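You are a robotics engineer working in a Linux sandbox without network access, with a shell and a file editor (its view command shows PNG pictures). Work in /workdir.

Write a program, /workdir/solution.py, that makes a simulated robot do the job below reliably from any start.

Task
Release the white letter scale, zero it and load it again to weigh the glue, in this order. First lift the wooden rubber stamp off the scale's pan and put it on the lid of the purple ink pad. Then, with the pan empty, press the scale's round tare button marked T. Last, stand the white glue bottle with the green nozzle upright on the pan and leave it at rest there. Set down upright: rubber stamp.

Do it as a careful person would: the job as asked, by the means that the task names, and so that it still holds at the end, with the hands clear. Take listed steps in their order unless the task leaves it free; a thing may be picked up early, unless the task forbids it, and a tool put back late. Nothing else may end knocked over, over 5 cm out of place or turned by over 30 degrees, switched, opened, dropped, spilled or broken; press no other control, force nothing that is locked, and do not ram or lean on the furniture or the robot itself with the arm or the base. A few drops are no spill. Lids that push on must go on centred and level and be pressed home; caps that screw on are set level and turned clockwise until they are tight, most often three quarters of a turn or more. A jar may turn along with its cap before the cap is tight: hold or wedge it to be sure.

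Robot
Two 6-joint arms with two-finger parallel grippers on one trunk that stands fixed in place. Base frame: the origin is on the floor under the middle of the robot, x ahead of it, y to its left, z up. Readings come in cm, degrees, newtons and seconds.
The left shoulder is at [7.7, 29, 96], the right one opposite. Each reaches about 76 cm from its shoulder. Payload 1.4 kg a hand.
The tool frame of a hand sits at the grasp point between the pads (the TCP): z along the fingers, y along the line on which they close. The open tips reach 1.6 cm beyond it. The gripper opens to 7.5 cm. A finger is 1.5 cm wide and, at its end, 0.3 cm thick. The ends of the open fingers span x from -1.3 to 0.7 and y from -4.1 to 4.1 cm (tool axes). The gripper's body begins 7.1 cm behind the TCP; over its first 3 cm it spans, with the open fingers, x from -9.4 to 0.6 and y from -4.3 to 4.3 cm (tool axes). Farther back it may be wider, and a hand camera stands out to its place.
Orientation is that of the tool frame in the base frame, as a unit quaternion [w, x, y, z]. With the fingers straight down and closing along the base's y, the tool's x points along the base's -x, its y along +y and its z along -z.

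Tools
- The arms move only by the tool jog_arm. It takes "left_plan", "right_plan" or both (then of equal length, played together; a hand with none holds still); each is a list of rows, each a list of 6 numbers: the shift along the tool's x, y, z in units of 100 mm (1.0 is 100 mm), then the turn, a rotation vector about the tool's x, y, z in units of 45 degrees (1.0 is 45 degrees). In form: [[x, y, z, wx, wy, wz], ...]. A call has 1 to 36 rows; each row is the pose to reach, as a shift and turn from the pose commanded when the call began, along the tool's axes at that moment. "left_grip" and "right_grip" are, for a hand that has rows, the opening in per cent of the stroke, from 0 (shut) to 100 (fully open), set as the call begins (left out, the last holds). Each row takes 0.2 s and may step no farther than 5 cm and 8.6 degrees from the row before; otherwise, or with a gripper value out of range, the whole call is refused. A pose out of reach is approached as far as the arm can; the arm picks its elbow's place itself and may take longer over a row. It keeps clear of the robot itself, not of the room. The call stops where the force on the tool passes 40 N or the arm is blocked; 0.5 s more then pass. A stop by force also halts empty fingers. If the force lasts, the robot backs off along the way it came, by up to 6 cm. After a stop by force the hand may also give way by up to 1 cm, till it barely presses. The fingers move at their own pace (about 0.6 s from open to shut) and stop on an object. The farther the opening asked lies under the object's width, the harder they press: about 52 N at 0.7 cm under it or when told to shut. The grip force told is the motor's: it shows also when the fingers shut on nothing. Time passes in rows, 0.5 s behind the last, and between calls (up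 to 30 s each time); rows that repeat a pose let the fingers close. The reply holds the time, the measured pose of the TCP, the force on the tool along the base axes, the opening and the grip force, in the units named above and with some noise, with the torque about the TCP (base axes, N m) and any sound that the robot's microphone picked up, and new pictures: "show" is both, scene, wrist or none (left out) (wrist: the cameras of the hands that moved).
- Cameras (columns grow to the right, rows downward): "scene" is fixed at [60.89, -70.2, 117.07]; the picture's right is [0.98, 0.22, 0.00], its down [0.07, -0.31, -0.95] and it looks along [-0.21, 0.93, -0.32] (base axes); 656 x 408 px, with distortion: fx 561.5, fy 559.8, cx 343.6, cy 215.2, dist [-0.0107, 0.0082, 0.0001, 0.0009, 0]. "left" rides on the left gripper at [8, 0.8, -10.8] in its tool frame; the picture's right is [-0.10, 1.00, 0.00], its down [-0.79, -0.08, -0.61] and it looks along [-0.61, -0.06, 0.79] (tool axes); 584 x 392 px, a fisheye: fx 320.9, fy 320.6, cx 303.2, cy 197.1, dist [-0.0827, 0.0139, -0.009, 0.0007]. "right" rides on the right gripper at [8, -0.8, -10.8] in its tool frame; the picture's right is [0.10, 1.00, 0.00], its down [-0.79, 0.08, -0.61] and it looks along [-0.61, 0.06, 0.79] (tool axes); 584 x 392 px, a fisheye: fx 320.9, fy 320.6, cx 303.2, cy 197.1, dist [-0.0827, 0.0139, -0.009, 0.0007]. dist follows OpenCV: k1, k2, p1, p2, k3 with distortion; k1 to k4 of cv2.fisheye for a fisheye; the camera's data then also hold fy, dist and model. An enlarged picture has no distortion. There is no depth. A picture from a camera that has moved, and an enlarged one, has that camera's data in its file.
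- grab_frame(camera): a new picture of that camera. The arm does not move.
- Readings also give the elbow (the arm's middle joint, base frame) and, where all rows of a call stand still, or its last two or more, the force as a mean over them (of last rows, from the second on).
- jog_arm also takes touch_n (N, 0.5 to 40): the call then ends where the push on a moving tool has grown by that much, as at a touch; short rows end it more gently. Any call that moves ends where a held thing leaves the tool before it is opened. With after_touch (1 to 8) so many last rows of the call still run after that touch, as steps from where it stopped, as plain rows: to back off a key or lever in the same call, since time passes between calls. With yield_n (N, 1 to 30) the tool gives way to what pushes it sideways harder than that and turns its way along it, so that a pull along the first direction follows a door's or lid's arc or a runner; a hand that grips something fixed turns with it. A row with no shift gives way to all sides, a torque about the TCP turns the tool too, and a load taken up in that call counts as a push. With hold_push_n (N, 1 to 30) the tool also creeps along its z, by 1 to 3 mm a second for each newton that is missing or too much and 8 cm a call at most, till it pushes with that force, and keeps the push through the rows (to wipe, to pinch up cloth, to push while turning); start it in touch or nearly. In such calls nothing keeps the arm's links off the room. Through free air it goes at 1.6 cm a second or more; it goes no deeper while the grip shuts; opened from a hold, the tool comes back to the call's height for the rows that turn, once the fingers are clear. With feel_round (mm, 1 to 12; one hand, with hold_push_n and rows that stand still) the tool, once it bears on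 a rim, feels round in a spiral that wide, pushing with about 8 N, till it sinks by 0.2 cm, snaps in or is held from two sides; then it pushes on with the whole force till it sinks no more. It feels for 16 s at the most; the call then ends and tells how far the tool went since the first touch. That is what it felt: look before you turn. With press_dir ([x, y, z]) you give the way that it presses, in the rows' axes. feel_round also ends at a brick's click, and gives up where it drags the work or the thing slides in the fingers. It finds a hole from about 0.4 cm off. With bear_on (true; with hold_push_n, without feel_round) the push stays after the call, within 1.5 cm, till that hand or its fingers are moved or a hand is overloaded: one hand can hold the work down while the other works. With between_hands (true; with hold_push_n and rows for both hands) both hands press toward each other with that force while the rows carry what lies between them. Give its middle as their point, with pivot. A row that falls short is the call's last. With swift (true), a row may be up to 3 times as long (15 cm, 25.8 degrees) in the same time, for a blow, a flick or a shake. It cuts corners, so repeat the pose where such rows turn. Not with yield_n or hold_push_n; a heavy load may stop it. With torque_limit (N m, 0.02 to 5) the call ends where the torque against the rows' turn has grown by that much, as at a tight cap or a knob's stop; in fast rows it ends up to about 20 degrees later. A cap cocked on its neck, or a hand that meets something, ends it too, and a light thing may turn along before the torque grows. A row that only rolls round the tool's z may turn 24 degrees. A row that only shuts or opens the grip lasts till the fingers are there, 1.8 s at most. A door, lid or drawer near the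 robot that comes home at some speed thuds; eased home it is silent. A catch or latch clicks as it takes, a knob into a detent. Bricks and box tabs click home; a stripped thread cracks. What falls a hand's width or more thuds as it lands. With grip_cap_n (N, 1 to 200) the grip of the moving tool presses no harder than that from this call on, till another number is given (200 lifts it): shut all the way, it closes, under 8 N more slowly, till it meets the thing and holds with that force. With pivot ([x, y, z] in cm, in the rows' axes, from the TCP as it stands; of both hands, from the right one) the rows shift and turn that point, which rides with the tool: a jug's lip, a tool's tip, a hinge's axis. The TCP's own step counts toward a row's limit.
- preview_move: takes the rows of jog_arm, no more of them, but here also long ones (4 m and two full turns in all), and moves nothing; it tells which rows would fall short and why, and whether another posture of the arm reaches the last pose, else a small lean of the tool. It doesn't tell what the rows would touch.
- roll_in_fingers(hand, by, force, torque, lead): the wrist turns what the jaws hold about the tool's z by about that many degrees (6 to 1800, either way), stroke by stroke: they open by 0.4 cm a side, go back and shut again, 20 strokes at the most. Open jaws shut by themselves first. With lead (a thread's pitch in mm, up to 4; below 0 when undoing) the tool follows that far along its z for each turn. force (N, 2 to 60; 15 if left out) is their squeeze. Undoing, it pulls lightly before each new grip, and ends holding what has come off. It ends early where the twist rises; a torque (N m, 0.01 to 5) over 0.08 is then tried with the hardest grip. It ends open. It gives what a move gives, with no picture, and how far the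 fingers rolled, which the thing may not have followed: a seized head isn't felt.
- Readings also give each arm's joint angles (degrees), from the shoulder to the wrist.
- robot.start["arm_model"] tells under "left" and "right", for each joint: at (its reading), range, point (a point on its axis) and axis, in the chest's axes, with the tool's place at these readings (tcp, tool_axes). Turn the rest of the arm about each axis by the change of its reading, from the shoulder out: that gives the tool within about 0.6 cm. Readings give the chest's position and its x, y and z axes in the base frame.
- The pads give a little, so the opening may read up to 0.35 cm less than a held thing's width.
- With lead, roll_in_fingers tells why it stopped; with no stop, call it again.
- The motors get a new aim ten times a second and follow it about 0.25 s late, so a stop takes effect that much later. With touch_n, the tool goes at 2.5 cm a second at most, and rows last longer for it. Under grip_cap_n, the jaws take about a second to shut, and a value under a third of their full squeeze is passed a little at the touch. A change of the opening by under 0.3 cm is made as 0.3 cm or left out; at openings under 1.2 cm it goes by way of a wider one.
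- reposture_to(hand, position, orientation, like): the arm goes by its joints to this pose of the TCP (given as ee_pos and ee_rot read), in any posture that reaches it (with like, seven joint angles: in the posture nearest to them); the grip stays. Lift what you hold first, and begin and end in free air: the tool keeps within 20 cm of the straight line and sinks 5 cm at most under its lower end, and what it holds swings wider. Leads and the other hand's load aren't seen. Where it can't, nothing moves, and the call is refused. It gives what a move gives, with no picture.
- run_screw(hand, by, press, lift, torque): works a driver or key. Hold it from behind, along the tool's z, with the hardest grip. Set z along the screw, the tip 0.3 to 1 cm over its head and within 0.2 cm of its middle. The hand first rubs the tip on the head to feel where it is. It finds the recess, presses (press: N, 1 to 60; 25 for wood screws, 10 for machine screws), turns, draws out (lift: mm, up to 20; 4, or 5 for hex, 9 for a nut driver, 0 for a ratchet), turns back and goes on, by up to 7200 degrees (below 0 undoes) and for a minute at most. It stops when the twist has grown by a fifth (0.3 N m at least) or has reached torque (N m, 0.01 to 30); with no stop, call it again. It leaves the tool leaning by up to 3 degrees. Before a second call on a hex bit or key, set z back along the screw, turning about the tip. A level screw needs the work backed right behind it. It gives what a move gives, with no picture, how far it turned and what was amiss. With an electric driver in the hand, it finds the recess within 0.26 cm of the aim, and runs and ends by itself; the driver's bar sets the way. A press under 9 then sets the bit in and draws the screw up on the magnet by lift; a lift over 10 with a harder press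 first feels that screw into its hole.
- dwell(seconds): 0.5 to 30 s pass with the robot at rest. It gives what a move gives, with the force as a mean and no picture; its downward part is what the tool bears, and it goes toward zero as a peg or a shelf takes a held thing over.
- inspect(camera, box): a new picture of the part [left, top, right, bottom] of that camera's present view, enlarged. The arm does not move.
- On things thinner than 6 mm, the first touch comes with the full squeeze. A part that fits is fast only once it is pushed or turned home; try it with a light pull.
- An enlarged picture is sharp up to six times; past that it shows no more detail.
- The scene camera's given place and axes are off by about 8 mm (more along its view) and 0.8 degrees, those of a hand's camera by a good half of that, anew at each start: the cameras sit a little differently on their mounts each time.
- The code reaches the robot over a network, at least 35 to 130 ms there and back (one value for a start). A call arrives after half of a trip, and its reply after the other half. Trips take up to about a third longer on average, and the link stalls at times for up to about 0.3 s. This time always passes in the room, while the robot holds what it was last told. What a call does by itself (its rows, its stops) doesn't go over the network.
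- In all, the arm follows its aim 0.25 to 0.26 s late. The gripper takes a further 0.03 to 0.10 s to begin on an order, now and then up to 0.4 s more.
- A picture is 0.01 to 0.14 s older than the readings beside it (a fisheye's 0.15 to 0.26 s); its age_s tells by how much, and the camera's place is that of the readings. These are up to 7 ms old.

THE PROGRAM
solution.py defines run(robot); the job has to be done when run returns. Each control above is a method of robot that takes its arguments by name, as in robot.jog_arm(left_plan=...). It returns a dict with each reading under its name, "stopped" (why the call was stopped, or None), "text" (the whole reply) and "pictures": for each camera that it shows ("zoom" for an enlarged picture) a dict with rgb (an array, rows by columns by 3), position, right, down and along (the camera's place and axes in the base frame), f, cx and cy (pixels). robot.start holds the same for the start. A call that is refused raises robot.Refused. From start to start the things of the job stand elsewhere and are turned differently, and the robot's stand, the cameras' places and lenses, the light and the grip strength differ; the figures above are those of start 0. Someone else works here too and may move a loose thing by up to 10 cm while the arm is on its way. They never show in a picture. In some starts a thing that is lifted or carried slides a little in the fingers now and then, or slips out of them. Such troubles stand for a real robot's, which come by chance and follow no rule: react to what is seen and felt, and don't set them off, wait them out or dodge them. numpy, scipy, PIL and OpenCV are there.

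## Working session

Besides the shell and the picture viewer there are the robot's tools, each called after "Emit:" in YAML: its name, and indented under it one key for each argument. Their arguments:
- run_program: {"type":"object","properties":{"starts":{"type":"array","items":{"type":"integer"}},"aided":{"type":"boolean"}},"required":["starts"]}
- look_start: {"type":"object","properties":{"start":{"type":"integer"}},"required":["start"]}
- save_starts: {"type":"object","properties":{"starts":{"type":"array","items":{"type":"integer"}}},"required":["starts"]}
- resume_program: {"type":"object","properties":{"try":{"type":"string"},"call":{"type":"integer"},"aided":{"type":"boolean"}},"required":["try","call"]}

Start 0 reads:
clock: 0.0
left_ee_pos: [30.55, 13.19, 98.02]
left_ee_rot: [0.0, 0.001, 1.0, -0.004]
left_ft_force: [-0.3, 0.3, 0.3]
left_torque: [0.01, 0.01, -0.01]
left_grip_width: 7.49
left_finger_force: 0.1
left_joint angles: [29.9, 13.4, 0.0, 89.5, 76.8, 89.5, 29.8]
left_elbow: [13.0, 25.91, 121.72]
right_ee_pos: [30.54, -13.38, 97.98]
right_ee_rot: [0.002, -0.002, 1.0, 0.005]
right_ft_force: [0.0, 0.4, -0.4]
right_torque: [0.03, 0.0, -0.02]
right_grip_width: 7.49
right_finger_force: 0.1
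right_joint angles: [29.7, 13.1, 0.0, 90.0, 76.5, 89.6, 29.6]
right_elbow: [12.91, -26.01, 121.7]
chest position: [0.02, -0.02, 95.99]
chest axes: [[1.0, 0.0004, 0.0], [-0.0004, 1.0, 0.0], [0.0, 0.0, 1.0]]
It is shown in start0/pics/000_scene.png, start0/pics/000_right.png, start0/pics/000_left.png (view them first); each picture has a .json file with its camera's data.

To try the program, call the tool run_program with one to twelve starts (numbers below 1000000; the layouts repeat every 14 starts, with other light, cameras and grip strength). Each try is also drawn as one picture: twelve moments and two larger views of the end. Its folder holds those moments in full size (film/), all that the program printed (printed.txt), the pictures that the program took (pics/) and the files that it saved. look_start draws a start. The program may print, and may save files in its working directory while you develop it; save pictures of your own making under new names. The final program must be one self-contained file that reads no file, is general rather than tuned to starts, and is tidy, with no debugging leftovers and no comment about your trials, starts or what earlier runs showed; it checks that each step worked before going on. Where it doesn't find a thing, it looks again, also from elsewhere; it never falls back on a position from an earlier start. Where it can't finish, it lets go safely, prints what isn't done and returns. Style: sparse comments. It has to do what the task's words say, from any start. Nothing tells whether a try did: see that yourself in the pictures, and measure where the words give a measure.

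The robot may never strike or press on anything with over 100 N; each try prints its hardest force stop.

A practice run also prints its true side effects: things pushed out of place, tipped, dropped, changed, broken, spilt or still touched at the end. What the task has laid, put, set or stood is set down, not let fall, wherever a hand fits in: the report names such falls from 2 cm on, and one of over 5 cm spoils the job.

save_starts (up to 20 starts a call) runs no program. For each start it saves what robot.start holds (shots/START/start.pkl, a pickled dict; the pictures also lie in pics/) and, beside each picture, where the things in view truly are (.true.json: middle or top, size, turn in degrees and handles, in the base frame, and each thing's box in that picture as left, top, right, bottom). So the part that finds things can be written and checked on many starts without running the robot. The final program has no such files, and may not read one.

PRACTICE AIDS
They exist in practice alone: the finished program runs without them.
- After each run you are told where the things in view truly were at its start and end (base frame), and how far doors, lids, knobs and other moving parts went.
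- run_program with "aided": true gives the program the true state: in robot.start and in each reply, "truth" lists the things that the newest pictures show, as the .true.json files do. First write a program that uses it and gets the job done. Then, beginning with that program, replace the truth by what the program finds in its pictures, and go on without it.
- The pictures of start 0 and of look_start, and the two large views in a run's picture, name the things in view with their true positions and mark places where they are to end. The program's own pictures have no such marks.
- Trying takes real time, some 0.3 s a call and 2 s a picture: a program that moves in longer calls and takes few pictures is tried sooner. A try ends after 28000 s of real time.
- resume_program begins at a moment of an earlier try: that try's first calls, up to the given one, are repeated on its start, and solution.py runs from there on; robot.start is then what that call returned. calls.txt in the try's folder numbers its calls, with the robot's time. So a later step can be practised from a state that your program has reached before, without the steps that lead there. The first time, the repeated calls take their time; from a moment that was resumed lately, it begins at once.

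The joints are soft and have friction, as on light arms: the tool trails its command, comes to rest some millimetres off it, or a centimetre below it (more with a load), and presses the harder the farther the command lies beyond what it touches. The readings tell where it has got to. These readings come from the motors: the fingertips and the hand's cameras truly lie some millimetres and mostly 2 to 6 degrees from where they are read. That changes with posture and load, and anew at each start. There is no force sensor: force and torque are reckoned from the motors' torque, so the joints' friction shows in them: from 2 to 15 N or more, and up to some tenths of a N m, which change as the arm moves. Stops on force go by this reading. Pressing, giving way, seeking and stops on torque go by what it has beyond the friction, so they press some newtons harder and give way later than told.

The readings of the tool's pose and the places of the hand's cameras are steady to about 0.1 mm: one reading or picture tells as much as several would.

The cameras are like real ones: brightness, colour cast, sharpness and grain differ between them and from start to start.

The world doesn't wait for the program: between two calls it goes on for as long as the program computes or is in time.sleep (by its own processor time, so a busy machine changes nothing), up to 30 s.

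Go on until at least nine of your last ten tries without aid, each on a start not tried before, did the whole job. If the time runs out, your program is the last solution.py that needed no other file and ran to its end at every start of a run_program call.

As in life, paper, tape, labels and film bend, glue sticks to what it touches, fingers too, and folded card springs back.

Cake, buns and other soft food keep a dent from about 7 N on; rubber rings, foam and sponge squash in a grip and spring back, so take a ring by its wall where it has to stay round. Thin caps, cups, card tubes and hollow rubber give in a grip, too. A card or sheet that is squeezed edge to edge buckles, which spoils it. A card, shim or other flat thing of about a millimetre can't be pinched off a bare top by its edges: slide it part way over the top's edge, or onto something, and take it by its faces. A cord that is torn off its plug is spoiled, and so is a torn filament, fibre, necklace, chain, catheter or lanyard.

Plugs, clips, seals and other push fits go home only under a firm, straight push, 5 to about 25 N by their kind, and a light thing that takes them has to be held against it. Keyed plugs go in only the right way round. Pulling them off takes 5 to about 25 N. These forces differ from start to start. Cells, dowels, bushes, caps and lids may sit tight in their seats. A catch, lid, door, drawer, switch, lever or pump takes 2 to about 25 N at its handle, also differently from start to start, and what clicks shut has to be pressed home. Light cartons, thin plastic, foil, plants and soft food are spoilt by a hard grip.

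```bash
cd /workdir; ls -laR . | head -50; cat start0/pics/*.json; nproc; python3 -V; pip list 2>/dev/null | head -50
```

```text
.:
total 16
drwxr-xr-x  4 agent agent 4096 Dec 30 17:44 .
drwxr-xr-x 22 root  root  4096 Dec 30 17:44 ..
drwxr-xr-x  2 agent agent 4096 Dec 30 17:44 pics
drwxr-xr-x  3 agent agent 4096 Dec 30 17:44 start0

./pics:
total 8
drwxr-xr-x 2 agent agent 4096 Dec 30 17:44 .
drwxr-xr-x 4 agent agent 4096 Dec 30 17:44 ..

./start0:
total 12
drwxr-xr-x 3 agent agent 4096 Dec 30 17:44 .
drwxr-xr-x 4 agent agent 4096 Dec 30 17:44 ..
drwxr-xr-x 2 agent agent 4096 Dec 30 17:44 pics

./start0/pics:
total 932
drwxr-xr-x 2 agent agent   4096 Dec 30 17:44 .
drwxr-xr-x 3 agent agent   4096 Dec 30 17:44 ..
-rw-r--r-- 1 agent agent    273 Jan  1  1970 000_left.json
-rw-r--r-- 1 agent agent 280144 Jan  1  1970 000_left.png
-rw-r--r-- 1 agent agent    267 Jan  1  1970 000_right.json
-rw-r--r-- 1 agent agent 330386 Jan  1  1970 000_right.png
-rw-r--r-- 1 agent agent    272 Jan  1  1970 000_scene.json
-rw-r--r-- 1 agent agent 317714 Jan  1  1970 000_scene.png
{"position": [22.47, 14.04, 108.72], "right": [0.1002, 0.995, -0.0094], "down": [0.7875, -0.0735, 0.6119], "along": [0.6081, -0.0687, -0.7909], "f": 320.9, "cx": 303.2, "cy": 197.1, "fy": 320.6, "dist": [-0.0827, 0.0139, -0.009, 0.0007], "model": "fisheye", "age_s": 0.193}{"position": [22.5, -14.31, 108.67], "right": [-0.1, 0.9949, 0.0096], "down": [0.7854, 0.073, 0.6147], "along": [0.6109, 0.069, -0.7887], "f": 320.9, "cx": 303.2, "cy": 197.1, "fy": 320.6, "dist": [-0.0827, 0.0139, -0.009, 0.0007], "model": "fisheye", "age_s": 0.207}{"position": [60.89, -70.2, 117.07], "right": [0.9762, 0.217, 0.0], "down": [0.0689, -0.3098, -0.9483], "along": [-0.2058, 0.9257, -0.3174], "f": 561.5, "cx": 343.6, "cy": 215.2, "fy":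 559.8, "dist": [-0.0107, 0.0082, 0.0001, 0.0009, 0], "model": "radial", "age_s": 0.119}2
Python 3.13.15
```

View /workdir/start0/pics/000_scene.png

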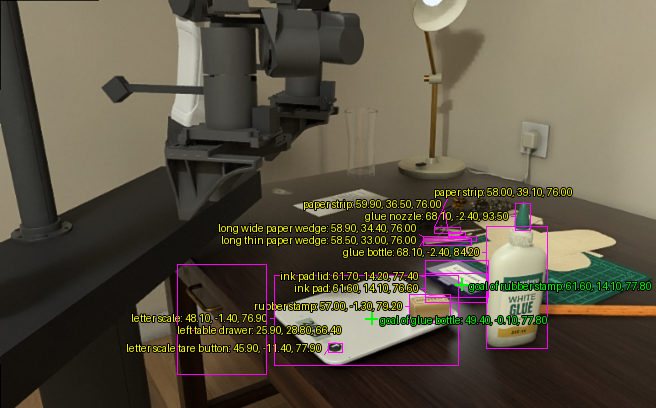

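View /workdir/start0/pics/000_right.png

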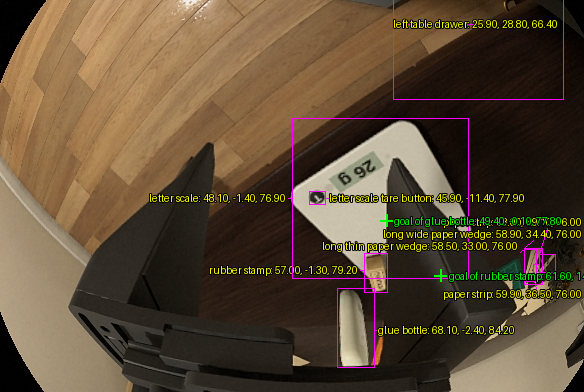

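View /workdir/start0/pics/000_left.png

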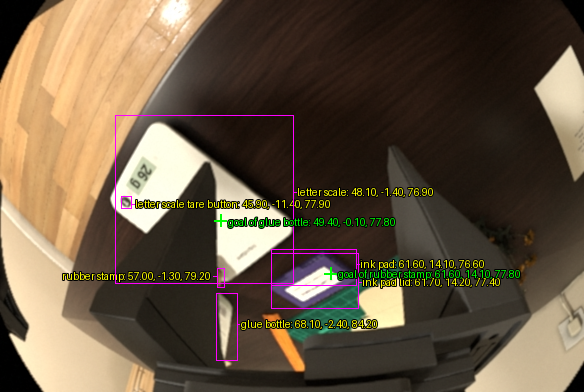

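Emit:
save_starts:
  starts: [0,1,2,3,4,5,6,7,8,9,10,11,12,13,14,15,16,17,18,19]

```text
shots/0: start.pkl, pics/000_scene.true.json, pics/000_right.true.json, pics/000_left.true.json
shots/1: start.pkl, pics/000_scene.true.json, pics/000_right.true.json, pics/000_left.true.json
shots/2: start.pkl, pics/000_scene.true.json, pics/000_right.true.json, pics/000_left.true.json
shots/3: start.pkl, pics/000_scene.true.json, pics/000_right.true.json, pics/000_left.true.json
shots/4: start.pkl, pics/000_scene.true.json, pics/000_right.true.json, pics/000_left.true.json
shots/5: start.pkl, pics/000_scene.true.json, pics/000_right.true.json, pics/000_left.true.json
shots/6: start.pkl, pics/000_scene.true.json, pics/000_right.true.json, pics/000_left.true.json
shots/7: start.pkl, pics/000_scene.true.json, pics/000_right.true.json, pics/000_left.true.json
shots/8: start.pkl, pics/000_scene.true.json, pics/000_right.true.json, pics/000_left.true.json
shots/9: start.pkl, pics/000_scene.true.json, pics/000_right.true.json, pics/000_left.true.json
shots/10: start.pkl, pics/000_scene.true.json, pics/000_right.true.json, pics/000_left.true.json
shots/11: start.pkl, pics/000_scene.true.json, pics/000_right.true.json, pics/000_left.true.json
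shots/12: start.pkl, pics/000_scene.true.json, pics/000_right.true.json, pics/000_left.true.json
shots/13: start.pkl, pics/000_scene.true.json, pics/000_right.true.json, pics/000_left.true.json
shots/14: start.pkl, pics/000_scene.true.json, pics/000_right.true.json, pics/000_left.true.json
shots/15: start.pkl, pics/000_scene.true.json, pics/000_right.true.json, pics/000_left.true.json
shots/16: start.pkl, pics/000_scene.true.json, pics/000_right.true.json, pics/000_left.true.json
shots/17: start.pkl, pics/000_scene.true.json, pics/000_right.true.json, pics/000_left.true.json
shots/18: start.pkl, pics/000_scene.true.json, pics/000_right.true.json, pics/000_left.true.json
shots/19: start.pkl, pics/000_scene.true.json, pics/000_right.true.json, pics/000_left.true.json
```

```bash
cd /workdir; ls -R shots/0; cat shots/0/pics/000_scene.true.json; python3 -c "
import pickle,numpy as np,cv2,scipy,PIL
print(cv2.__version__,scipy.__version__,np.__version__)
d=pickle.load(open('shots/0/start.pkl','rb'))
for k,v in d.items():
    if k=='pictures':
        for c,p in v.items(): print(c,{a:(b if a!='rgb' else b.shape) for a,b in p.items()})
    else: print(k,v)
"; free -g
```

```text
shots/0:
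pics
start.pkl

shots/0/pics:
000_left.json
000_left.png
000_left.true.json
000_right.json
000_right.png
000_right.true.json
000_scene.json
000_scene.png
000_scene.true.json
{"time_s": 0.0, "things": [{"name": "rubber stamp", "centre": [57.0, -1.3, 79.2], "size": [5.2, 2.4, 2.8], "yaw": 25.0, "tilt": 0, "foot_top_z": [77.8, 80.6], "box": [409, 294, 450, 323]}, {"name": "ink pad", "centre": [61.6, 14.1, 76.6], "size": [11.0, 7.2, 1.2], "yaw": -47.0, "tilt": 0, "foot_top_z": [76.0, 77.2], "box": [425, 273, 487, 302]}, {"name": "letter scale tare button", "centre": [45.9, -11.4, 77.9], "handles": [[45.9, -11.4, 78.1]], "moves": "slides", "axis": [0.0, 0.0, -1.0], "now": -0.0, "shut_open": [0.0, 0.2], "box": [328, 343, 342, 352]}, {"name": "glue bottle", "centre": [68.1, -2.4, 84.2], "size": [7.7, 3.7, 16.4], "yaw": 27.0, "tilt": 0, "foot_top_z": [76.0, 92.3], "box": [486, 226, 547, 348]}, {"name": "letter scale pan", "top": [49.4, -0.1, 77.8], "size": [14.6, 14.0], "yaw": -45.0}, {"name": "letter scale", "centre": [48.1, -1.4, 76.9], "size": [17.0, 22.0, 1.8], "yaw": -45.0, "tilt": 0, "foot_top_z": [76.0, 77.8], "box": [274, 275, 458, 365]}, {"name": "left table drawer", "centre": [25.9, 28.8, 66.4], "handles": [[12.6, 15.4, 67.5]], "moves": "slides", "axis": [-0.71, -0.71, 0.0], "now": 0.0, "shut_open": [0.0, 31.0], "box": [177, 264, 266, 374]}, {"name": "ink pad lid", "centre": [61.7, 14.2, 77.4], "handles": [[58.6, 11.3, 77.4]], "moves": "turns", "axis": [-0.68, 0.73, 0.0], "pivot": [64.3, 16.6, 77.1], "now": -0.0, "shut_open": [0.0, 125.0], "box": [425, 260, 488, 297]}, {"name": "glue nozzle", "centre": [68.1, -2.4, 93.5], "handles": [[68.1, -2.4, 93.1]], "moves": "turns", "axis": [0.0, 0.0, 1.0], "pivot": [68.1, -2.4, 93.0], "now": 0.0, "shut_open": [0.0, 180.0], "box":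 [515, 203, 530, 230]}, {"name": "long thin paper wedge", "centre": [58.5, 33.0, 76.0], "corners": [[62.7, 35.2, 76.0], [53.8, 31.5, 76.0], [54.4, 30.3, 76.0], [63.1, 35.0, 76.0]], "top_z": 76.0, "own_corners": [[53.8, 31.5, 76.0], [54.4, 30.3, 76.0], [63.1, 35.0, 76.0], [62.7, 35.2, 76.0]], "lies_open": 1.0, "box": [423, 238, 471, 245]}, {"name": "long wide paper wedge", "centre": [58.9, 34.4, 76.0], "corners": [[64.2, 36.3, 76.1], [53.6, 33.5, 76.1], [53.7, 31.6, 76.0], [64.2, 36.2, 76.1]], "top_z": 76.1, "own_corners": [[53.6, 33.5, 76.1], [53.7, 31.6, 76.0], [64.2, 36.2, 76.1], [53.6, 33.5, 76.1]], "lies_open": 1.0, "box": [423, 236, 476, 241]}, {"name": "paper strip", "centre": [59.9, 36.5, 76.0], "corners": [[61.5, 38.1, 76.0], [61.5, 38.1, 76.0], [57.8, 34.5, 76.0], [57.8, 34.5, 76.0]], "top_z": 76.0, "own_corners": [[57.8, 34.5, 76.0], [57.8, 34.5, 76.0], [61.5, 38.1, 76.0], [59.9, 37.4, 76.0]], "lies_open": 1.0, "box": [448, 232, 465, 237]}, {"name": "paper strip", "centre": [58.0, 39.1, 76.0], "corners": [[60.6, 39.5, 76.0], [55.7, 40.1, 76.0], [55.4, 38.8, 76.0], [60.2, 37.9, 76.0]], "top_z": 76.0, "own_corners": [[55.4, 38.8, 76.0], [60.2, 37.9, 76.0], [60.6, 39.5, 76.0], [55.7, 40.1, 76.0]], "lies_open": 1.0, "box": [434, 227, 460, 233]}]}4.12.0 1.16.1 2.3.5
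stopped None
text clock: 0.0
left_ee_pos: [30.55, 13.19, 98.02]
left_ee_rot: [0.0, 0.001, 1.0, -0.004]
left_ft_force: [-0.3, 0.3, 0.3]
left_torque: [0.01, 0.01, -0.01]
left_grip_width: 7.49
left_finger_force: 0.1
left_joint angles: [29.9, 13.4, 0.0, 89.5, 76.8, 89.5, 29.8]
left_elbow: [13.0, 25.91, 121.72]
right_ee_pos: [30.54, -13.38, 97.98]
right_ee_rot: [0.002, -0.002, 1.0, 0.005]
right_ft_force: [0.0, 0.4, -0.4]
right_torque: [0.03, 0.0, -0.02]
right_grip_width: 7.49
right_finger_force: 0.1
right_joint angles: [29.7, 13.1, 0.0, 90.0, 76.5, 89.6, 29.6]
right_elbow: [12.91, -26.01, 121.7]
chest position: [0.02, -0.02, 95.99]
chest axes: [[1.0, 0.0004, 0.0], [-0.0004, 1.0, 0.0], [0.0, 0.0, 1.0]]
clock 0.0
left_ee_pos [30.55, 13.19, 98.02]
left_ee_rot [0.0, 0.001, 1.0, -0.004]
left_ft_force [-0.3, 0.3, 0.3]
left_torque [0.01, 0.01, -0.01]
left_grip_width 7.49
left_finger_force 0.1
left_joint angles [29.9, 13.4, 0.0, 89.5, 76.8, 89.5, 29.8]
left_elbow [13.0, 25.91, 121.72]
right_ee_pos [30.54, -13.38, 97.98]
right_ee_rot [0.002, -0.002, 1.0, 0.005]
right_ft_force [0.0, 0.4, -0.4]
right_torque [0.03, 0.0, -0.02]
right_grip_width 7.49
right_finger_force 0.1
right_joint angles [29.7, 13.1, 0.0, 90.0, 76.5, 89.6, 29.6]
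right_elbow [12.91, -26.01, 121.7]
chest position [0.02, -0.02, 95.99]
chest axes [[1.0, 0.0004, 0.0], [-0.0004, 1.0, 0.0], [0.0, 0.0, 1.0]]
scene {'position': array([ 60.89, -70.2 , 117.07]), 'right': array([0.9762, 0.217 , 0.    ]), 'down': array([ 0.0689, -0.3098, -0.9483]), 'along': array([-0.2058,  0.9257, -0.3174]), 'f': 561.5, 'cx': 343.6, 'cy': 215.2, 'fy': 559.8, 'dist': array([-0.0107,  0.0082,  0.0001,  0.0009,  0.    ]), 'model': 'radial', 'age_s': 0.119, 'rgb': (408, 656, 3)}
right {'position': array([ 22.5 , -14.31, 108.67]), 'right': array([-0.1   ,  0.9949,  0.0096]), 'down': array([0.7854, 0.073 , 0.6147]), 'along': array([ 0.6109,  0.069 , -0.7887]), 'f': 320.9, 'cx': 303.2, 'cy': 197.1, 'fy': 320.6, 'dist': array([-0.0827,  0.0139, -0.009 ,  0.0007]), 'model': 'fisheye', 'age_s': 0.207, 'rgb': (392, 584, 3)}
left {'position': array([ 22.47,  14.04, 108.72]), 'right': array([ 0.1002,  0.995 , -0.0094]), 'down': array([ 0.7875, -0.0735,  0.6119]), 'along': array([ 0.6081, -0.0687, -0.7909]), 'f': 320.9, 'cx': 303.2, 'cy': 197.1, 'fy': 320.6, 'dist': array([-0.0827,  0.0139, -0.009 ,  0.0007]), 'model': 'fisheye', 'age_s': 0.193, 'rgb': (392, 584, 3)}
arm_model {'left': {'at': [29.95, 13.45, 0.0, 89.5, 76.8, 89.52, 29.79], 'range': [[-148.0, 173.0], [-88.0, 118.0], [0.0, 0.0], [2.0, 175.0], [-88.0, 88.0], [2.0, 178.0], [-118.0, 118.0]], 'point': [[6.0, 30.0, -4.09], [7.73, 29.0, 0.0], [7.73, 29.0, 0.0], [13.05, 25.93, 25.68], [34.9, 13.34, 26.04], [38.36, 11.36, 18.66], [34.93, 13.3, 15.11]], 'axis': [[0.0, 0.0, -1.0], [0.4992, 0.8665, 0.0], [0.0, 0.0, 0.0], [0.4992, 0.8665, 0.0], [0.4992, 0.8665, 0.0], [0.8665, -0.4992, 0.0046], [0.0002, 0.0095, 1.0]], 'slides': [False, False, False, False, False, False, False], 'tcp': [30.53, 13.18, 2.01], 'tool_axes':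 [[-1.0, 0.0029, 0.0002], [0.0028, 1.0, -0.0095], [-0.0002, -0.0095, -1.0]]}, 'right': {'at': [29.7, 13.05, 0.0, 90.03, 76.47, 89.61, 29.55], 'range': [[-148.0, 173.0], [-88.0, 118.0], [0.0, 0.0], [2.0, 175.0], [-88.0, 88.0], [2.0, 178.0], [-118.0, 118.0]], 'point': [[6.0, -30.0, -4.09], [7.74, -29.01, 0.0], [7.74, -29.01, 0.0], [12.92, -26.05, 25.72], [34.83, -13.56, 26.02], [38.31, -11.57, 18.65], [34.89, -13.5, 15.09]], 'axis': [[0.0, 0.0, 1.0], [-0.4954, 0.8687, 0.0], [0.0, 0.0, 0.0], [-0.4954, 0.8687, 0.0], [-0.4954, 0.8687, 0.0], [-0.8686, -0.4954, -0.0078], [0.0034, 0.0098, -0.9999]], 'slides': [False, False, False, False, False, False, False], 'tcp': [30.53, -13.38, 1.97], 'tool_axes': [[-1.0, -0.0025, -0.0034], [-0.0026, 1.0, 0.0098], [0.0034, 0.0098, -0.9999]]}}
               total        used        free      shared  buff/cache   available
Mem:               3           0           3           0           0           3
Swap:              0           0           0
```

```bash
cd /workdir; mkdir -p dev; cat > dev/table.py <<'E'
import json,pickle,sys,glob
for s in map(int,sys.argv[1:]):
    T={}
    for c in ['scene','left','right']:
        for t in json.load(open(f'shots/{s}/pics/000_{c}.true.json'))['things']:
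            T.setdefault(t['name'],dict(t,cams=''))['cams']+=c[0]
    d=pickle.load(open(f'shots/{s}/start.pkl','rb'))
    print('==',s,d['pictures']['scene']['position'],d['pictures']['scene']['along'],d['left_ee_pos'],d['right_ee_pos'],d['chest position'])
    for n in ['letter scale','letter scale pan','letter scale tare button','rubber stamp','ink pad','ink pad lid','glue bottle','glue nozzle']:
        t=T.get(n)
        if t: print('  ',n,t.get('centre',t.get('top')),t.get('size',''),t.get('yaw',''),t.get('handles',''),t['cams'])
        else: print('  ',n,'MISSING')
    print('   other',[(n,t.get('centre')) for n,t in T.items() if not any(k in n for k in ['scale','rubber stamp','ink pad','glue '])])
E
python3 dev/table.py $(seq 0 19)
python3 - <<'E'
from PIL import Image
for k in range(4):
    im=Image.new('RGB',(656*2,408*2))
    for i in range(4):
        im.paste(Image.open(f'/workdir/shots/{k*4+i}/pics/000_scene.png'),((i%2)*656,(i//2)*408))
    im.save(f'/workdir/dev/m{k}.png')
E
```

```text
== 0 [ 60.89 -70.2  117.07] [-0.2058  0.9257 -0.3174] [30.55, 13.19, 98.02] [30.54, -13.38, 97.98] [0.02, -0.02, 95.99]
   letter scale [48.1, -1.4, 76.9] [17.0, 22.0, 1.8] -45.0  slr
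   letter scale pan [49.4, -0.1, 77.8] [14.6, 14.0] -45.0  slr
   letter scale tare button [45.9, -11.4, 77.9]   [[45.9, -11.4, 78.1]] slr
   rubber stamp [57.0, -1.3, 79.2] [5.2, 2.4, 2.8] 25.0  slr
   ink pad [61.6, 14.1, 76.6] [11.0, 7.2, 1.2] -47.0  slr
   ink pad lid [61.7, 14.2, 77.4]   [[58.6, 11.3, 77.4]] slr
   glue bottle [68.1, -2.4, 84.2] [7.7, 3.7, 16.4] 27.0  slr
   glue nozzle [68.1, -2.4, 93.5]   [[68.1, -2.4, 93.1]] slr
   other [('left table drawer', [25.9, 28.8, 66.4]), ('long thin paper wedge', [58.5, 33.0, 76.0]), ('long wide paper wedge', [58.9, 34.4, 76.0]), ('paper strip', [59.9, 36.5, 76.0])]
== 1 [110.27  30.19 123.52] [-0.8115 -0.3476 -0.4698] [32.29, 22.42, 97.84] [26.45, -6.86, 97.97] [0.01, 0.0, 96.01]
   letter scale [51.6, 2.1, 76.9] [17.0, 22.0, 1.8] -45.0  slr
   letter scale pan [52.9, 3.4, 77.8] [14.6, 14.0] -45.0  slr
   letter scale tare button [49.4, -7.8, 77.9]   [[49.4, -7.8, 78.1]] slr
   rubber stamp [53.5, 12.3, 79.2] [5.2, 2.4, 2.8] 50.0  slr
   ink pad [57.4, 22.5, 76.6] [11.0, 7.2, 1.2] -36.0  slr
   ink pad lid [57.5, 22.6, 77.4]   [[55.0, 19.2, 77.4]] slr
   glue bottle [72.1, -0.3, 84.2] [7.7, 3.7, 16.4] 105.0  slr
   glue nozzle MISSING
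   other [('left table drawer', [29.5, 32.3, 66.4]), ('long thin paper wedge', [62.1, 36.5, 76.0]), ('long wide paper wedge', [62.5, 37.9, 76.0]), ('letter', [36.1, 57.3, 76.0]), ('paper strip', [61.5, 42.6, 76.0]), ('chrysanthemum spray', [55.9, 45.4, 78.2]), ('short paper wedge', [66.2, 43.0, 76.0])]
== 2 [116.86   6.52 119.32] [-0.9139 -0.0665 -0.4005] [29.65, 15.19, 97.97] [25.11, -10.52, 102.89] [0.01, -0.0, 96.01]
   letter scale [51.6, -4.9, 76.9] [17.0, 22.0, 1.8] -45.0  slr
   letter scale pan [52.9, -3.7, 77.8] [14.6, 14.0] -45.0  slr
   letter scale tare button [49.4, -14.9, 77.9]   [[49.4, -14.9, 78.1]] slr
   rubber stamp [58.5, 1.9, 79.2] [5.2, 2.4, 2.8] 134.0  slr
   ink pad [59.0, 16.3, 76.6] [11.0, 7.2, 1.2] -61.0  slr
   ink pad lid [59.2, 16.4, 77.4]   [[55.5, 14.4, 77.4]] slr
   glue bottle [70.7, -4.7, 84.2] [7.7, 3.7, 16.4] 69.0  slr
   glue nozzle MISSING
   other [('left table drawer', [29.5, 25.2, 66.4]), ('long thin paper wedge', [62.1, 29.4, 76.0]), ('long wide paper wedge', [62.5, 30.8, 76.0]), ('letter', [36.1, 50.2, 76.0]), ('paper scrap', [62.7, 33.3, 76.0]), ('paper strip', [61.5, 35.5, 76.0])]
== 3 [ 31.76  80.51 113.22] [ 0.0903 -0.9534 -0.2877] [29.33, 15.91, 97.94] [29.94, -14.48, 99.95] [-0.01, -0.01, 96.01]
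   letter scale [48.1, -1.4, 76.9] [17.0, 22.0, 1.8] -45.0  slr
   letter scale pan [49.4, -0.1, 77.8] [14.6, 14.0] -45.0  slr
   letter scale tare button [45.9, -11.4, 77.9]   [[45.9, -11.4, 78.1]] slr
   rubber stamp [53.0, -4.6, 79.2] [5.2, 2.4, 2.8] 133.0  slr
   ink pad [41.6, 22.9, 76.6] [11.0, 7.2, 1.2] -39.0  slr
   ink pad lid [41.7, 23.0, 77.4]   [[39.0, 19.7, 77.4]] slr
   glue bottle [62.6, 5.9, 84.2] [7.7, 3.7, 16.4] 153.0  slr
   glue nozzle [62.7, 5.9, 93.5]   [[62.7, 5.9, 93.1]] slr
   other [('left table drawer', [25.9, 28.8, 66.4]), ('long thin paper wedge', [58.5, 33.0, 76.0]), ('long wide paper wedge', [58.9, 34.4, 76.0]), ('paper strip', [59.9, 36.5, 76.0]), ('letter', [32.5, 53.7, 76.0])]
== 4 [  5.25 -61.54 109.  ] [ 0.543   0.8128 -0.2108] [30.95, 12.2, 97.97] [30.18, -13.55, 97.89] [-0.01, -0.0, 95.99]
   letter scale [55.2, -8.5, 76.9] [17.0, 22.0, 1.8] -45.0  slr
   letter scale pan [56.4, -7.2, 77.8] [14.6, 14.0] -45.0  slr
   letter scale tare button [53.0, -18.4, 77.9]   [[53.0, -18.4, 78.1]] slr
   rubber stamp [60.0, -6.4, 79.2] [5.2, 2.4, 2.8] 95.0  slr
   ink pad [59.4, 11.5, 76.6] [11.0, 7.2, 1.2] -38.0  slr
   ink pad lid [59.5, 11.6, 77.4]   [[56.9, 8.2, 77.4]] slr
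   glue bottle [70.0, 3.7, 84.2] [7.7, 3.7, 16.4] 135.0  slr
   glue nozzle [70.0, 3.7, 93.5]   [[70.0, 3.7, 93.1]] slr
   other [('left table drawer', [33.0, 21.7, 66.4]), ('letter', [39.6, 46.7, 76.0]), ('long thin paper wedge', [65.6, 25.9, 76.0]), ('long wide paper wedge', [66.0, 27.3, 76.0])]
== 5 [  8.66  71.75 108.81] [ 0.4429 -0.8693 -0.2196] [29.08, 16.33, 97.92] [30.58, -12.95, 97.93] [0.0, 0.01, 96.01]
   letter scale [48.1, -1.4, 76.9] [17.0, 22.0, 1.8] -45.0  slr
   letter scale pan [49.4, -0.1, 77.8] [14.6, 14.0] -45.0  slr
   letter scale tare button [45.9, -11.4, 77.9]   [[45.9, -11.4, 78.1]] slr
   rubber stamp [53.2, -1.0, 79.2] [5.2, 2.4, 2.8] 8.0  slr
   ink pad [48.0, 19.5, 76.6] [11.0, 7.2, 1.2] 44.0  slr
   ink pad lid [47.9, 19.6, 77.4]   [[50.8, 16.5, 77.4]] slr
   glue bottle [62.3, 14.9, 84.2] [7.7, 3.7, 16.4] 35.0  slr
   glue nozzle [62.3, 14.9, 93.5]   [[62.3, 14.9, 93.1]] slr
   other [('left table drawer', [25.9, 28.8, 66.4]), ('long thin paper wedge', [58.5, 33.0, 76.0]), ('long wide paper wedge', [58.9, 34.4, 76.0]), ('paper strip', [59.9, 36.5, 76.0]), ('paper scrap', [60.7, 35.6, 76.0]), ('letter', [32.5, 53.8, 76.0])]
== 6 [ -1.39  59.92 110.18] [ 0.6305 -0.7459 -0.2147] [25.92, 8.53, 100.22] [31.28, -11.35, 97.99] [-0.0, -0.01, 95.99]
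   letter scale [51.6, -4.9, 76.9] [17.0, 22.0, 1.8] -45.0  slr
   letter scale pan [52.9, -3.7, 77.8] [14.6, 14.0] -45.0  slr
   letter scale tare button [49.4, -14.9, 77.9]   [[49.4, -14.9, 78.1]] slr
   rubber stamp [61.4, -2.1, 79.2] [5.2, 2.4, 2.8] 114.0  slr
   ink pad [60.6, 15.1, 76.6] [11.0, 7.2, 1.2] 121.0  slr
   ink pad lid [60.5, 15.0, 77.4]   [[64.1, 17.2, 77.4]] slr
   glue bottle [67.0, 3.9, 84.2] [7.7, 3.7, 16.4] -153.0  slr
   glue nozzle [67.0, 3.9, 93.5]   [[67.0, 3.9, 93.1]] slr
   other [('left table drawer', [29.5, 25.2, 66.4])]
== 7 [ 99.68 -38.3  111.89] [-0.7096  0.6493 -0.2737] [27.04, 19.29, 102.66] [26.47, -6.1, 97.98] [-0.02, 0.0, 96.01]
   letter scale [51.6, 2.1, 76.9] [17.0, 22.0, 1.8] -45.0  slr
   letter scale pan [52.9, 3.4, 77.8] [14.6, 14.0] -45.0  slr
   letter scale tare button [49.4, -7.8, 77.9]   [[49.4, -7.8, 78.1]] slr
   rubber stamp [57.8, 6.6, 79.2] [5.2, 2.4, 2.8] -141.0  slr
   ink pad [55.2, 22.7, 76.6] [11.0, 7.2, 1.2] 128.0  slr
   ink pad lid [55.1, 22.6, 77.4]   [[58.4, 25.3, 77.4]] slr
   glue bottle [67.9, 12.8, 84.2] [7.7, 3.7, 16.4] 161.0  slr
   glue nozzle [67.9, 12.8, 93.5]   [[67.9, 12.8, 93.1]] slr
   other [('left table drawer', [29.4, 32.3, 66.4])]
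== 8 [ 66.58 -65.33 116.31] [-0.3104  0.895  -0.3205] [29.92, 14.5, 97.97] [30.9, -12.32, 97.91] [0.01, -0.0, 96.0]
   letter scale [48.1, -1.4, 76.9] [17.0, 22.0, 1.8] -45.0  slr
   letter scale pan [49.4, -0.1, 77.8] [14.6, 14.0] -45.0  slr
   letter scale tare button [45.9, -11.4, 77.9]   [[45.9, -11.4, 78.1]] slr
   rubber stamp [47.0, 7.5, 79.2] [5.2, 2.4, 2.8] -151.0  slr
   ink pad [56.8, 18.6, 76.6] [11.0, 7.2, 1.2] 158.0  slr
   ink pad lid [56.8, 18.5, 77.4]   [[58.3, 22.5, 77.4]] slr
   glue bottle [66.6, 11.2, 84.2] [7.7, 3.7, 16.4] -21.0  slr
   glue nozzle [66.6, 11.2, 93.5]   [[66.6, 11.2, 93.1]] slr
   other [('left table drawer', [25.9, 28.8, 66.4]), ('long thin paper wedge', [58.5, 33.0, 76.0]), ('long wide paper wedge', [58.9, 34.4, 76.0]), ('paper strip', [59.9, 36.5, 76.0]), ('letter', [32.5, 53.7, 76.0])]
== 9 [110.35 -17.96 122.18] [-0.8537  0.2827 -0.4373] [29.78, 14.72, 97.96] [31.22, -12.0, 97.97] [-0.0, 0.0, 96.0]
   letter scale [51.6, -4.9, 76.9] [17.0, 22.0, 1.8] -45.0  slr
   letter scale pan [52.9, -3.7, 77.8] [14.6, 14.0] -45.0  slr
   letter scale tare button [49.4, -14.9, 77.9]   [[49.4, -14.9, 78.1]] slr
   rubber stamp [60.5, -1.7, 79.2] [5.2, 2.4, 2.8] -90.0  slr
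   ink pad [59.2, 14.9, 76.6] [11.0, 7.2, 1.2] 42.0  slr
   ink pad lid [59.1, 15.0, 77.4]   [[62.0, 11.8, 77.4]] slr
   glue bottle [64.8, 5.3, 84.2] [7.7, 3.7, 16.4] -143.0  slr
   glue nozzle [64.8, 5.3, 93.5]   [[64.8, 5.3, 93.1]] slr
   other [('left table drawer', [29.5, 25.2, 66.4]), ('long thin paper wedge', [62.0, 29.5, 76.0]), ('long wide paper wedge', [62.5, 30.9, 76.0]), ('letter', [36.0, 50.2, 76.0]), ('paper scrap', [62.7, 33.4, 76.0]), ('paper strip', [61.5, 35.5, 76.0])]
== 10 [ 12.81 -93.13 131.5 ] [ 0.3282  0.877  -0.3508] [30.82, 12.32, 97.97] [31.54, -10.55, 97.96] [0.01, -0.01, 96.01]
   letter scale [55.2, -1.4, 76.9] [17.0, 22.0, 1.8] -45.0  slr
   letter scale pan [56.4, -0.1, 77.8] [14.6, 14.0] -45.0  slr
   letter scale tare button [53.0, -11.4, 77.9]   [[53.0, -11.4, 78.1]] slr
   rubber stamp [62.4, -3.0, 79.2] [5.2, 2.4, 2.8] 34.0  slr
   ink pad [61.9, 21.8, 76.6] [11.0, 7.2, 1.2] -48.0  slr
   ink pad lid [62.1, 21.9, 77.4]   [[58.9, 19.1, 77.4]] slr
   glue bottle [69.8, 9.7, 84.2] [7.7, 3.7, 16.4] -75.0  slr
   glue nozzle [69.8, 9.7, 93.5]   [[69.8, 9.7, 93.1]] slr
   other [('left table drawer', [33.0, 28.8, 66.4])]
== 11 [ 42.52  78.05 113.16] [ 0.0461 -0.9563 -0.2889] [30.81, 13.23, 98.0] [31.99, -9.92, 98.01] [0.01, 0.0, 96.01]
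   letter scale [48.1, -1.4, 76.9] [17.0, 22.0, 1.8] -45.0  slr
   letter scale pan [49.4, -0.1, 77.8] [14.6, 14.0] -45.0  slr
   letter scale tare button [45.9, -11.4, 77.9]   [[45.9, -11.4, 78.1]] slr
   rubber stamp [47.4, 5.5, 79.2] [5.2, 2.4, 2.8] 126.0  slr
   ink pad [56.5, 21.0, 76.6] [11.0, 7.2, 1.2] -42.0  slr
   ink pad lid [56.6, 21.1, 77.4]   [[53.7, 18.0, 77.4]] slr
   glue bottle [63.6, 10.7, 84.2] [7.7, 3.7, 16.4] 30.0  slr
   glue nozzle [63.6, 10.7, 93.5]   [[63.6, 10.7, 93.1]] slr
   other [('left table drawer', [25.9, 28.8, 66.4]), ('long thin paper wedge', [58.5, 33.0, 76.0]), ('long wide paper wedge', [58.9, 34.4, 76.0]), ('paper strip', [59.9, 36.5, 76.0])]
== 12 [117.89   5.81 108.24] [-0.9671 -0.0588 -0.2475] [29.51, 15.35, 102.13] [30.62, -14.15, 100.55] [-0.01, 0.01, 96.0]
   letter scale [51.6, -4.9, 76.9] [17.0, 22.0, 1.8] -45.0  slr
   letter scale pan [52.9, -3.7, 77.8] [14.6, 14.0] -45.0  slr
   letter scale tare button [49.4, -14.9, 77.9]   [[49.4, -14.9, 78.1]] slr
   rubber stamp [59.1, -4.1, 79.2] [5.2, 2.4, 2.8] -132.0  slr
   ink pad [60.8, 15.9, 76.6] [11.0, 7.2, 1.2] -46.0  slr
   ink pad lid [60.9, 16.0, 77.4]   [[57.8, 13.0, 77.4]] slr
   glue bottle [67.9, 2.9, 84.2] [7.7, 3.7, 16.4] 39.0  slr
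   glue nozzle [67.9, 2.9, 93.5]   [[67.9, 2.9, 93.1]] slr
   other [('left table drawer', [29.5, 25.2, 66.4]), ('long thin paper wedge', [62.0, 29.5, 76.0]), ('long wide paper wedge', [62.5, 30.9, 76.0]), ('letter', [36.0, 50.2, 76.0])]
== 13 [ 32.35 -67.78 114.98] [ 0.1966  0.9378 -0.2862] [29.93, 14.45, 97.93] [31.53, -10.51, 97.94] [0.01, -0.02, 96.0]
   letter scale [51.6, 2.1, 76.9] [17.0, 22.0, 1.8] -45.0  slr
   letter scale pan [52.9, 3.4, 77.8] [14.6, 14.0] -45.0  slr
   letter scale tare button [49.4, -7.8, 77.9]   [[49.4, -7.8, 78.1]] slr
   rubber stamp [60.0, 6.8, 79.2] [5.2, 2.4, 2.8] -19.0  slr
   ink pad [62.9, 17.9, 76.6] [11.0, 7.2, 1.2] -77.0  slr
   ink pad lid [63.0, 17.9, 77.4]   [[58.9, 17.0, 77.4]] slr
   glue bottle [71.9, 5.2, 84.2] [7.7, 3.7, 16.4] -55.0  slr
   glue nozzle [71.9, 5.2, 93.5]   [[71.9, 5.2, 93.1]] slr
   other [('left table drawer', [29.5, 32.3, 66.4]), ('long thin paper wedge', [62.1, 36.5, 76.0]), ('long wide paper wedge', [62.5, 37.9, 76.0])]
== 14 [ 33.95 -73.02 106.56] [ 0.141   0.974  -0.1776] [29.38, 15.82, 100.02] [26.07, -8.49, 100.61] [0.02, 0.02, 95.99]
   letter scale [48.1, -1.4, 76.9] [17.0, 22.0, 1.8] -45.0  slr
   letter scale pan [49.4, -0.1, 77.8] [14.6, 14.0] -45.0  slr
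   letter scale tare button [45.9, -11.4, 77.9]   [[45.9, -11.4, 78.1]] slr
   rubber stamp [57.0, -1.3, 79.2] [5.2, 2.4, 2.8] 25.0  slr
   ink pad [61.6, 14.1, 76.6] [11.0, 7.2, 1.2] -47.0  slr
   ink pad lid [61.7, 14.2, 77.4]   [[58.6, 11.3, 77.4]] slr
   glue bottle [68.1, -2.5, 84.2] [7.7, 3.7, 16.4] 27.0  slr
   glue nozzle [68.1, -2.5, 93.5]   [[68.1, -2.5, 93.1]] slr
   other [('left table drawer', [25.9, 28.8, 66.4]), ('long thin paper wedge', [58.5, 33.0, 76.0]), ('long wide paper wedge', [58.9, 34.4, 76.0]), ('paper strip', [59.9, 36.5, 76.0]), ('letter', [32.5, 53.7, 76.0])]
== 15 [  5.54 -57.78 107.37] [ 0.5596  0.8089 -0.1803] [29.17, 16.15, 97.88] [26.4, -7.13, 97.98] [0.02, -0.0, 96.0]
   letter scale [51.6, 2.1, 76.9] [17.0, 22.0, 1.8] -45.0  slr
   letter scale pan [52.9, 3.4, 77.8] [14.6, 14.0] -45.0  slr
   letter scale tare button [49.4, -7.8, 77.9]   [[49.4, -7.8, 78.1]] slr
   rubber stamp [53.5, 12.3, 79.2] [5.2, 2.4, 2.8] 50.0  slr
   ink pad [57.4, 22.5, 76.6] [11.0, 7.2, 1.2] -36.0  slr
   ink pad lid [57.5, 22.6, 77.4]   [[55.0, 19.2, 77.4]] slr
   glue bottle [72.1, -0.3, 84.2] [7.7, 3.7, 16.4] 105.0  slr
   glue nozzle MISSING
   other [('left table drawer', [29.4, 32.3, 66.4]), ('long thin paper wedge', [62.0, 36.5, 76.0]), ('long wide paper wedge', [62.5, 37.9, 76.0])]
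== 16 [102.55 -44.86 119.75] [-0.7074  0.602  -0.3703] [31.45, 10.73, 98.03] [24.98, -10.78, 101.61] [-0.0, -0.02, 96.01]
   letter scale [51.6, -4.9, 76.9] [17.0, 22.0, 1.8] -45.0  slr
   letter scale pan [52.9, -3.7, 77.8] [14.6, 14.0] -45.0  slr
   letter scale tare button [49.4, -14.9, 77.9]   [[49.4, -14.9, 78.1]] slr
   rubber stamp [58.5, 1.9, 79.2] [5.2, 2.4, 2.8] 134.0  slr
   ink pad [59.0, 16.4, 76.6] [11.0, 7.2, 1.2] -61.0  slr
   ink pad lid [59.2, 16.4, 77.4]   [[55.4, 14.4, 77.4]] slr
   glue bottle [70.7, -4.6, 84.2] [7.7, 3.7, 16.4] 69.0  slr
   glue nozzle [70.7, -4.6, 93.5]   [[70.7, -4.6, 93.1]] slr
   other [('left table drawer', [29.5, 25.2, 66.4]), ('long thin paper wedge', [62.0, 29.5, 76.0]), ('long wide paper wedge', [62.5, 30.9, 76.0]), ('paper strip', [63.4, 32.9, 76.0])]
== 17 [ 37.19  81.88 106.68] [ 0.0216 -0.979  -0.2026] [30.36, 13.95, 102.0] [24.92, -11.41, 102.72] [-0.01, 0.0, 96.01]
   letter scale [48.1, -1.4, 76.9] [17.0, 22.0, 1.8] -45.0  slr
   letter scale pan [49.4, -0.1, 77.8] [14.6, 14.0] -45.0  slr
   letter scale tare button [45.9, -11.4, 77.9]   [[45.9, -11.4, 78.1]] slr
   rubber stamp [53.0, -4.6, 79.2] [5.2, 2.4, 2.8] 133.0  slr
   ink pad [41.6, 22.9, 76.6] [11.0, 7.2, 1.2] -39.0  slr
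   ink pad lid [41.7, 23.0, 77.4]   [[39.0, 19.7, 77.4]] slr
   glue bottle [62.6, 5.9, 84.2] [7.7, 3.7, 16.4] 153.0  slr
   glue nozzle [62.7, 5.9, 93.5]   [[62.7, 5.9, 93.1]] slr
   other [('left table drawer', [25.9, 28.8, 66.4]), ('long thin paper wedge', [58.5, 33.0, 76.0]), ('long wide paper wedge', [58.9, 34.4, 76.0])]
== 18 [ 73.09  61.57 121.89] [-0.2565 -0.8719 -0.417 ] [30.6, 12.92, 97.94] [29.82, -14.34, 97.9] [-0.01, 0.0, 96.01]
   letter scale [55.2, -8.5, 76.9] [17.0, 22.0, 1.8] -45.0  slr
   letter scale pan [56.4, -7.2, 77.8] [14.6, 14.0] -45.0  slr
   letter scale tare button [53.0, -18.4, 77.9]   [[53.0, -18.4, 78.1]] slr
   rubber stamp [60.0, -6.4, 79.2] [5.2, 2.4, 2.8] 95.0  slr
   ink pad [59.4, 11.5, 76.6] [11.0, 7.2, 1.2] -38.0  slr
   ink pad lid [59.5, 11.6, 77.4]   [[56.9, 8.2, 77.4]] slr
   glue bottle [70.0, 3.7, 84.2] [7.7, 3.7, 16.4] 135.0  slr
   glue nozzle [70.0, 3.7, 93.5]   [[70.0, 3.7, 93.1]] slr
   other [('left table drawer', [33.0, 21.7, 66.4]), ('letter', [39.6, 46.7, 76.0]), ('long thin paper wedge', [65.6, 25.9, 76.0]), ('long wide paper wedge', [66.0, 27.3, 76.0])]
== 19 [ 82.02 -45.69 123.83] [-0.5572  0.6899 -0.4621] [29.31, 16.05, 97.91] [26.38, -7.06, 97.9] [0.01, 0.03, 96.0]
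   letter scale [48.1, -1.4, 76.9] [17.0, 22.0, 1.8] -45.0  slr
   letter scale pan [49.4, -0.1, 77.8] [14.6, 14.0] -45.0  slr
   letter scale tare button [45.9, -11.4, 77.9]   [[45.9, -11.4, 78.1]] slr
   rubber stamp [53.2, -1.0, 79.2] [5.2, 2.4, 2.8] 8.0  slr
   ink pad [48.0, 19.5, 76.6] [11.0, 7.2, 1.2] 44.0  slr
   ink pad lid [47.9, 19.6, 77.4]   [[50.8, 16.5, 77.4]] slr
   glue bottle [62.3, 14.9, 84.2] [7.7, 3.7, 16.4] 35.0  slr
   glue nozzle [62.3, 14.9, 93.5]   [[62.3, 14.9, 93.1]] slr
   other [('left table drawer', [25.9, 28.8, 66.4]), ('long thin paper wedge', [58.5, 33.0, 76.0]), ('long wide paper wedge', [58.9, 34.4, 76.0]), ('paper strip', [59.9, 36.5, 76.0]), ('letter', [32.5, 53.8, 76.0])]
```

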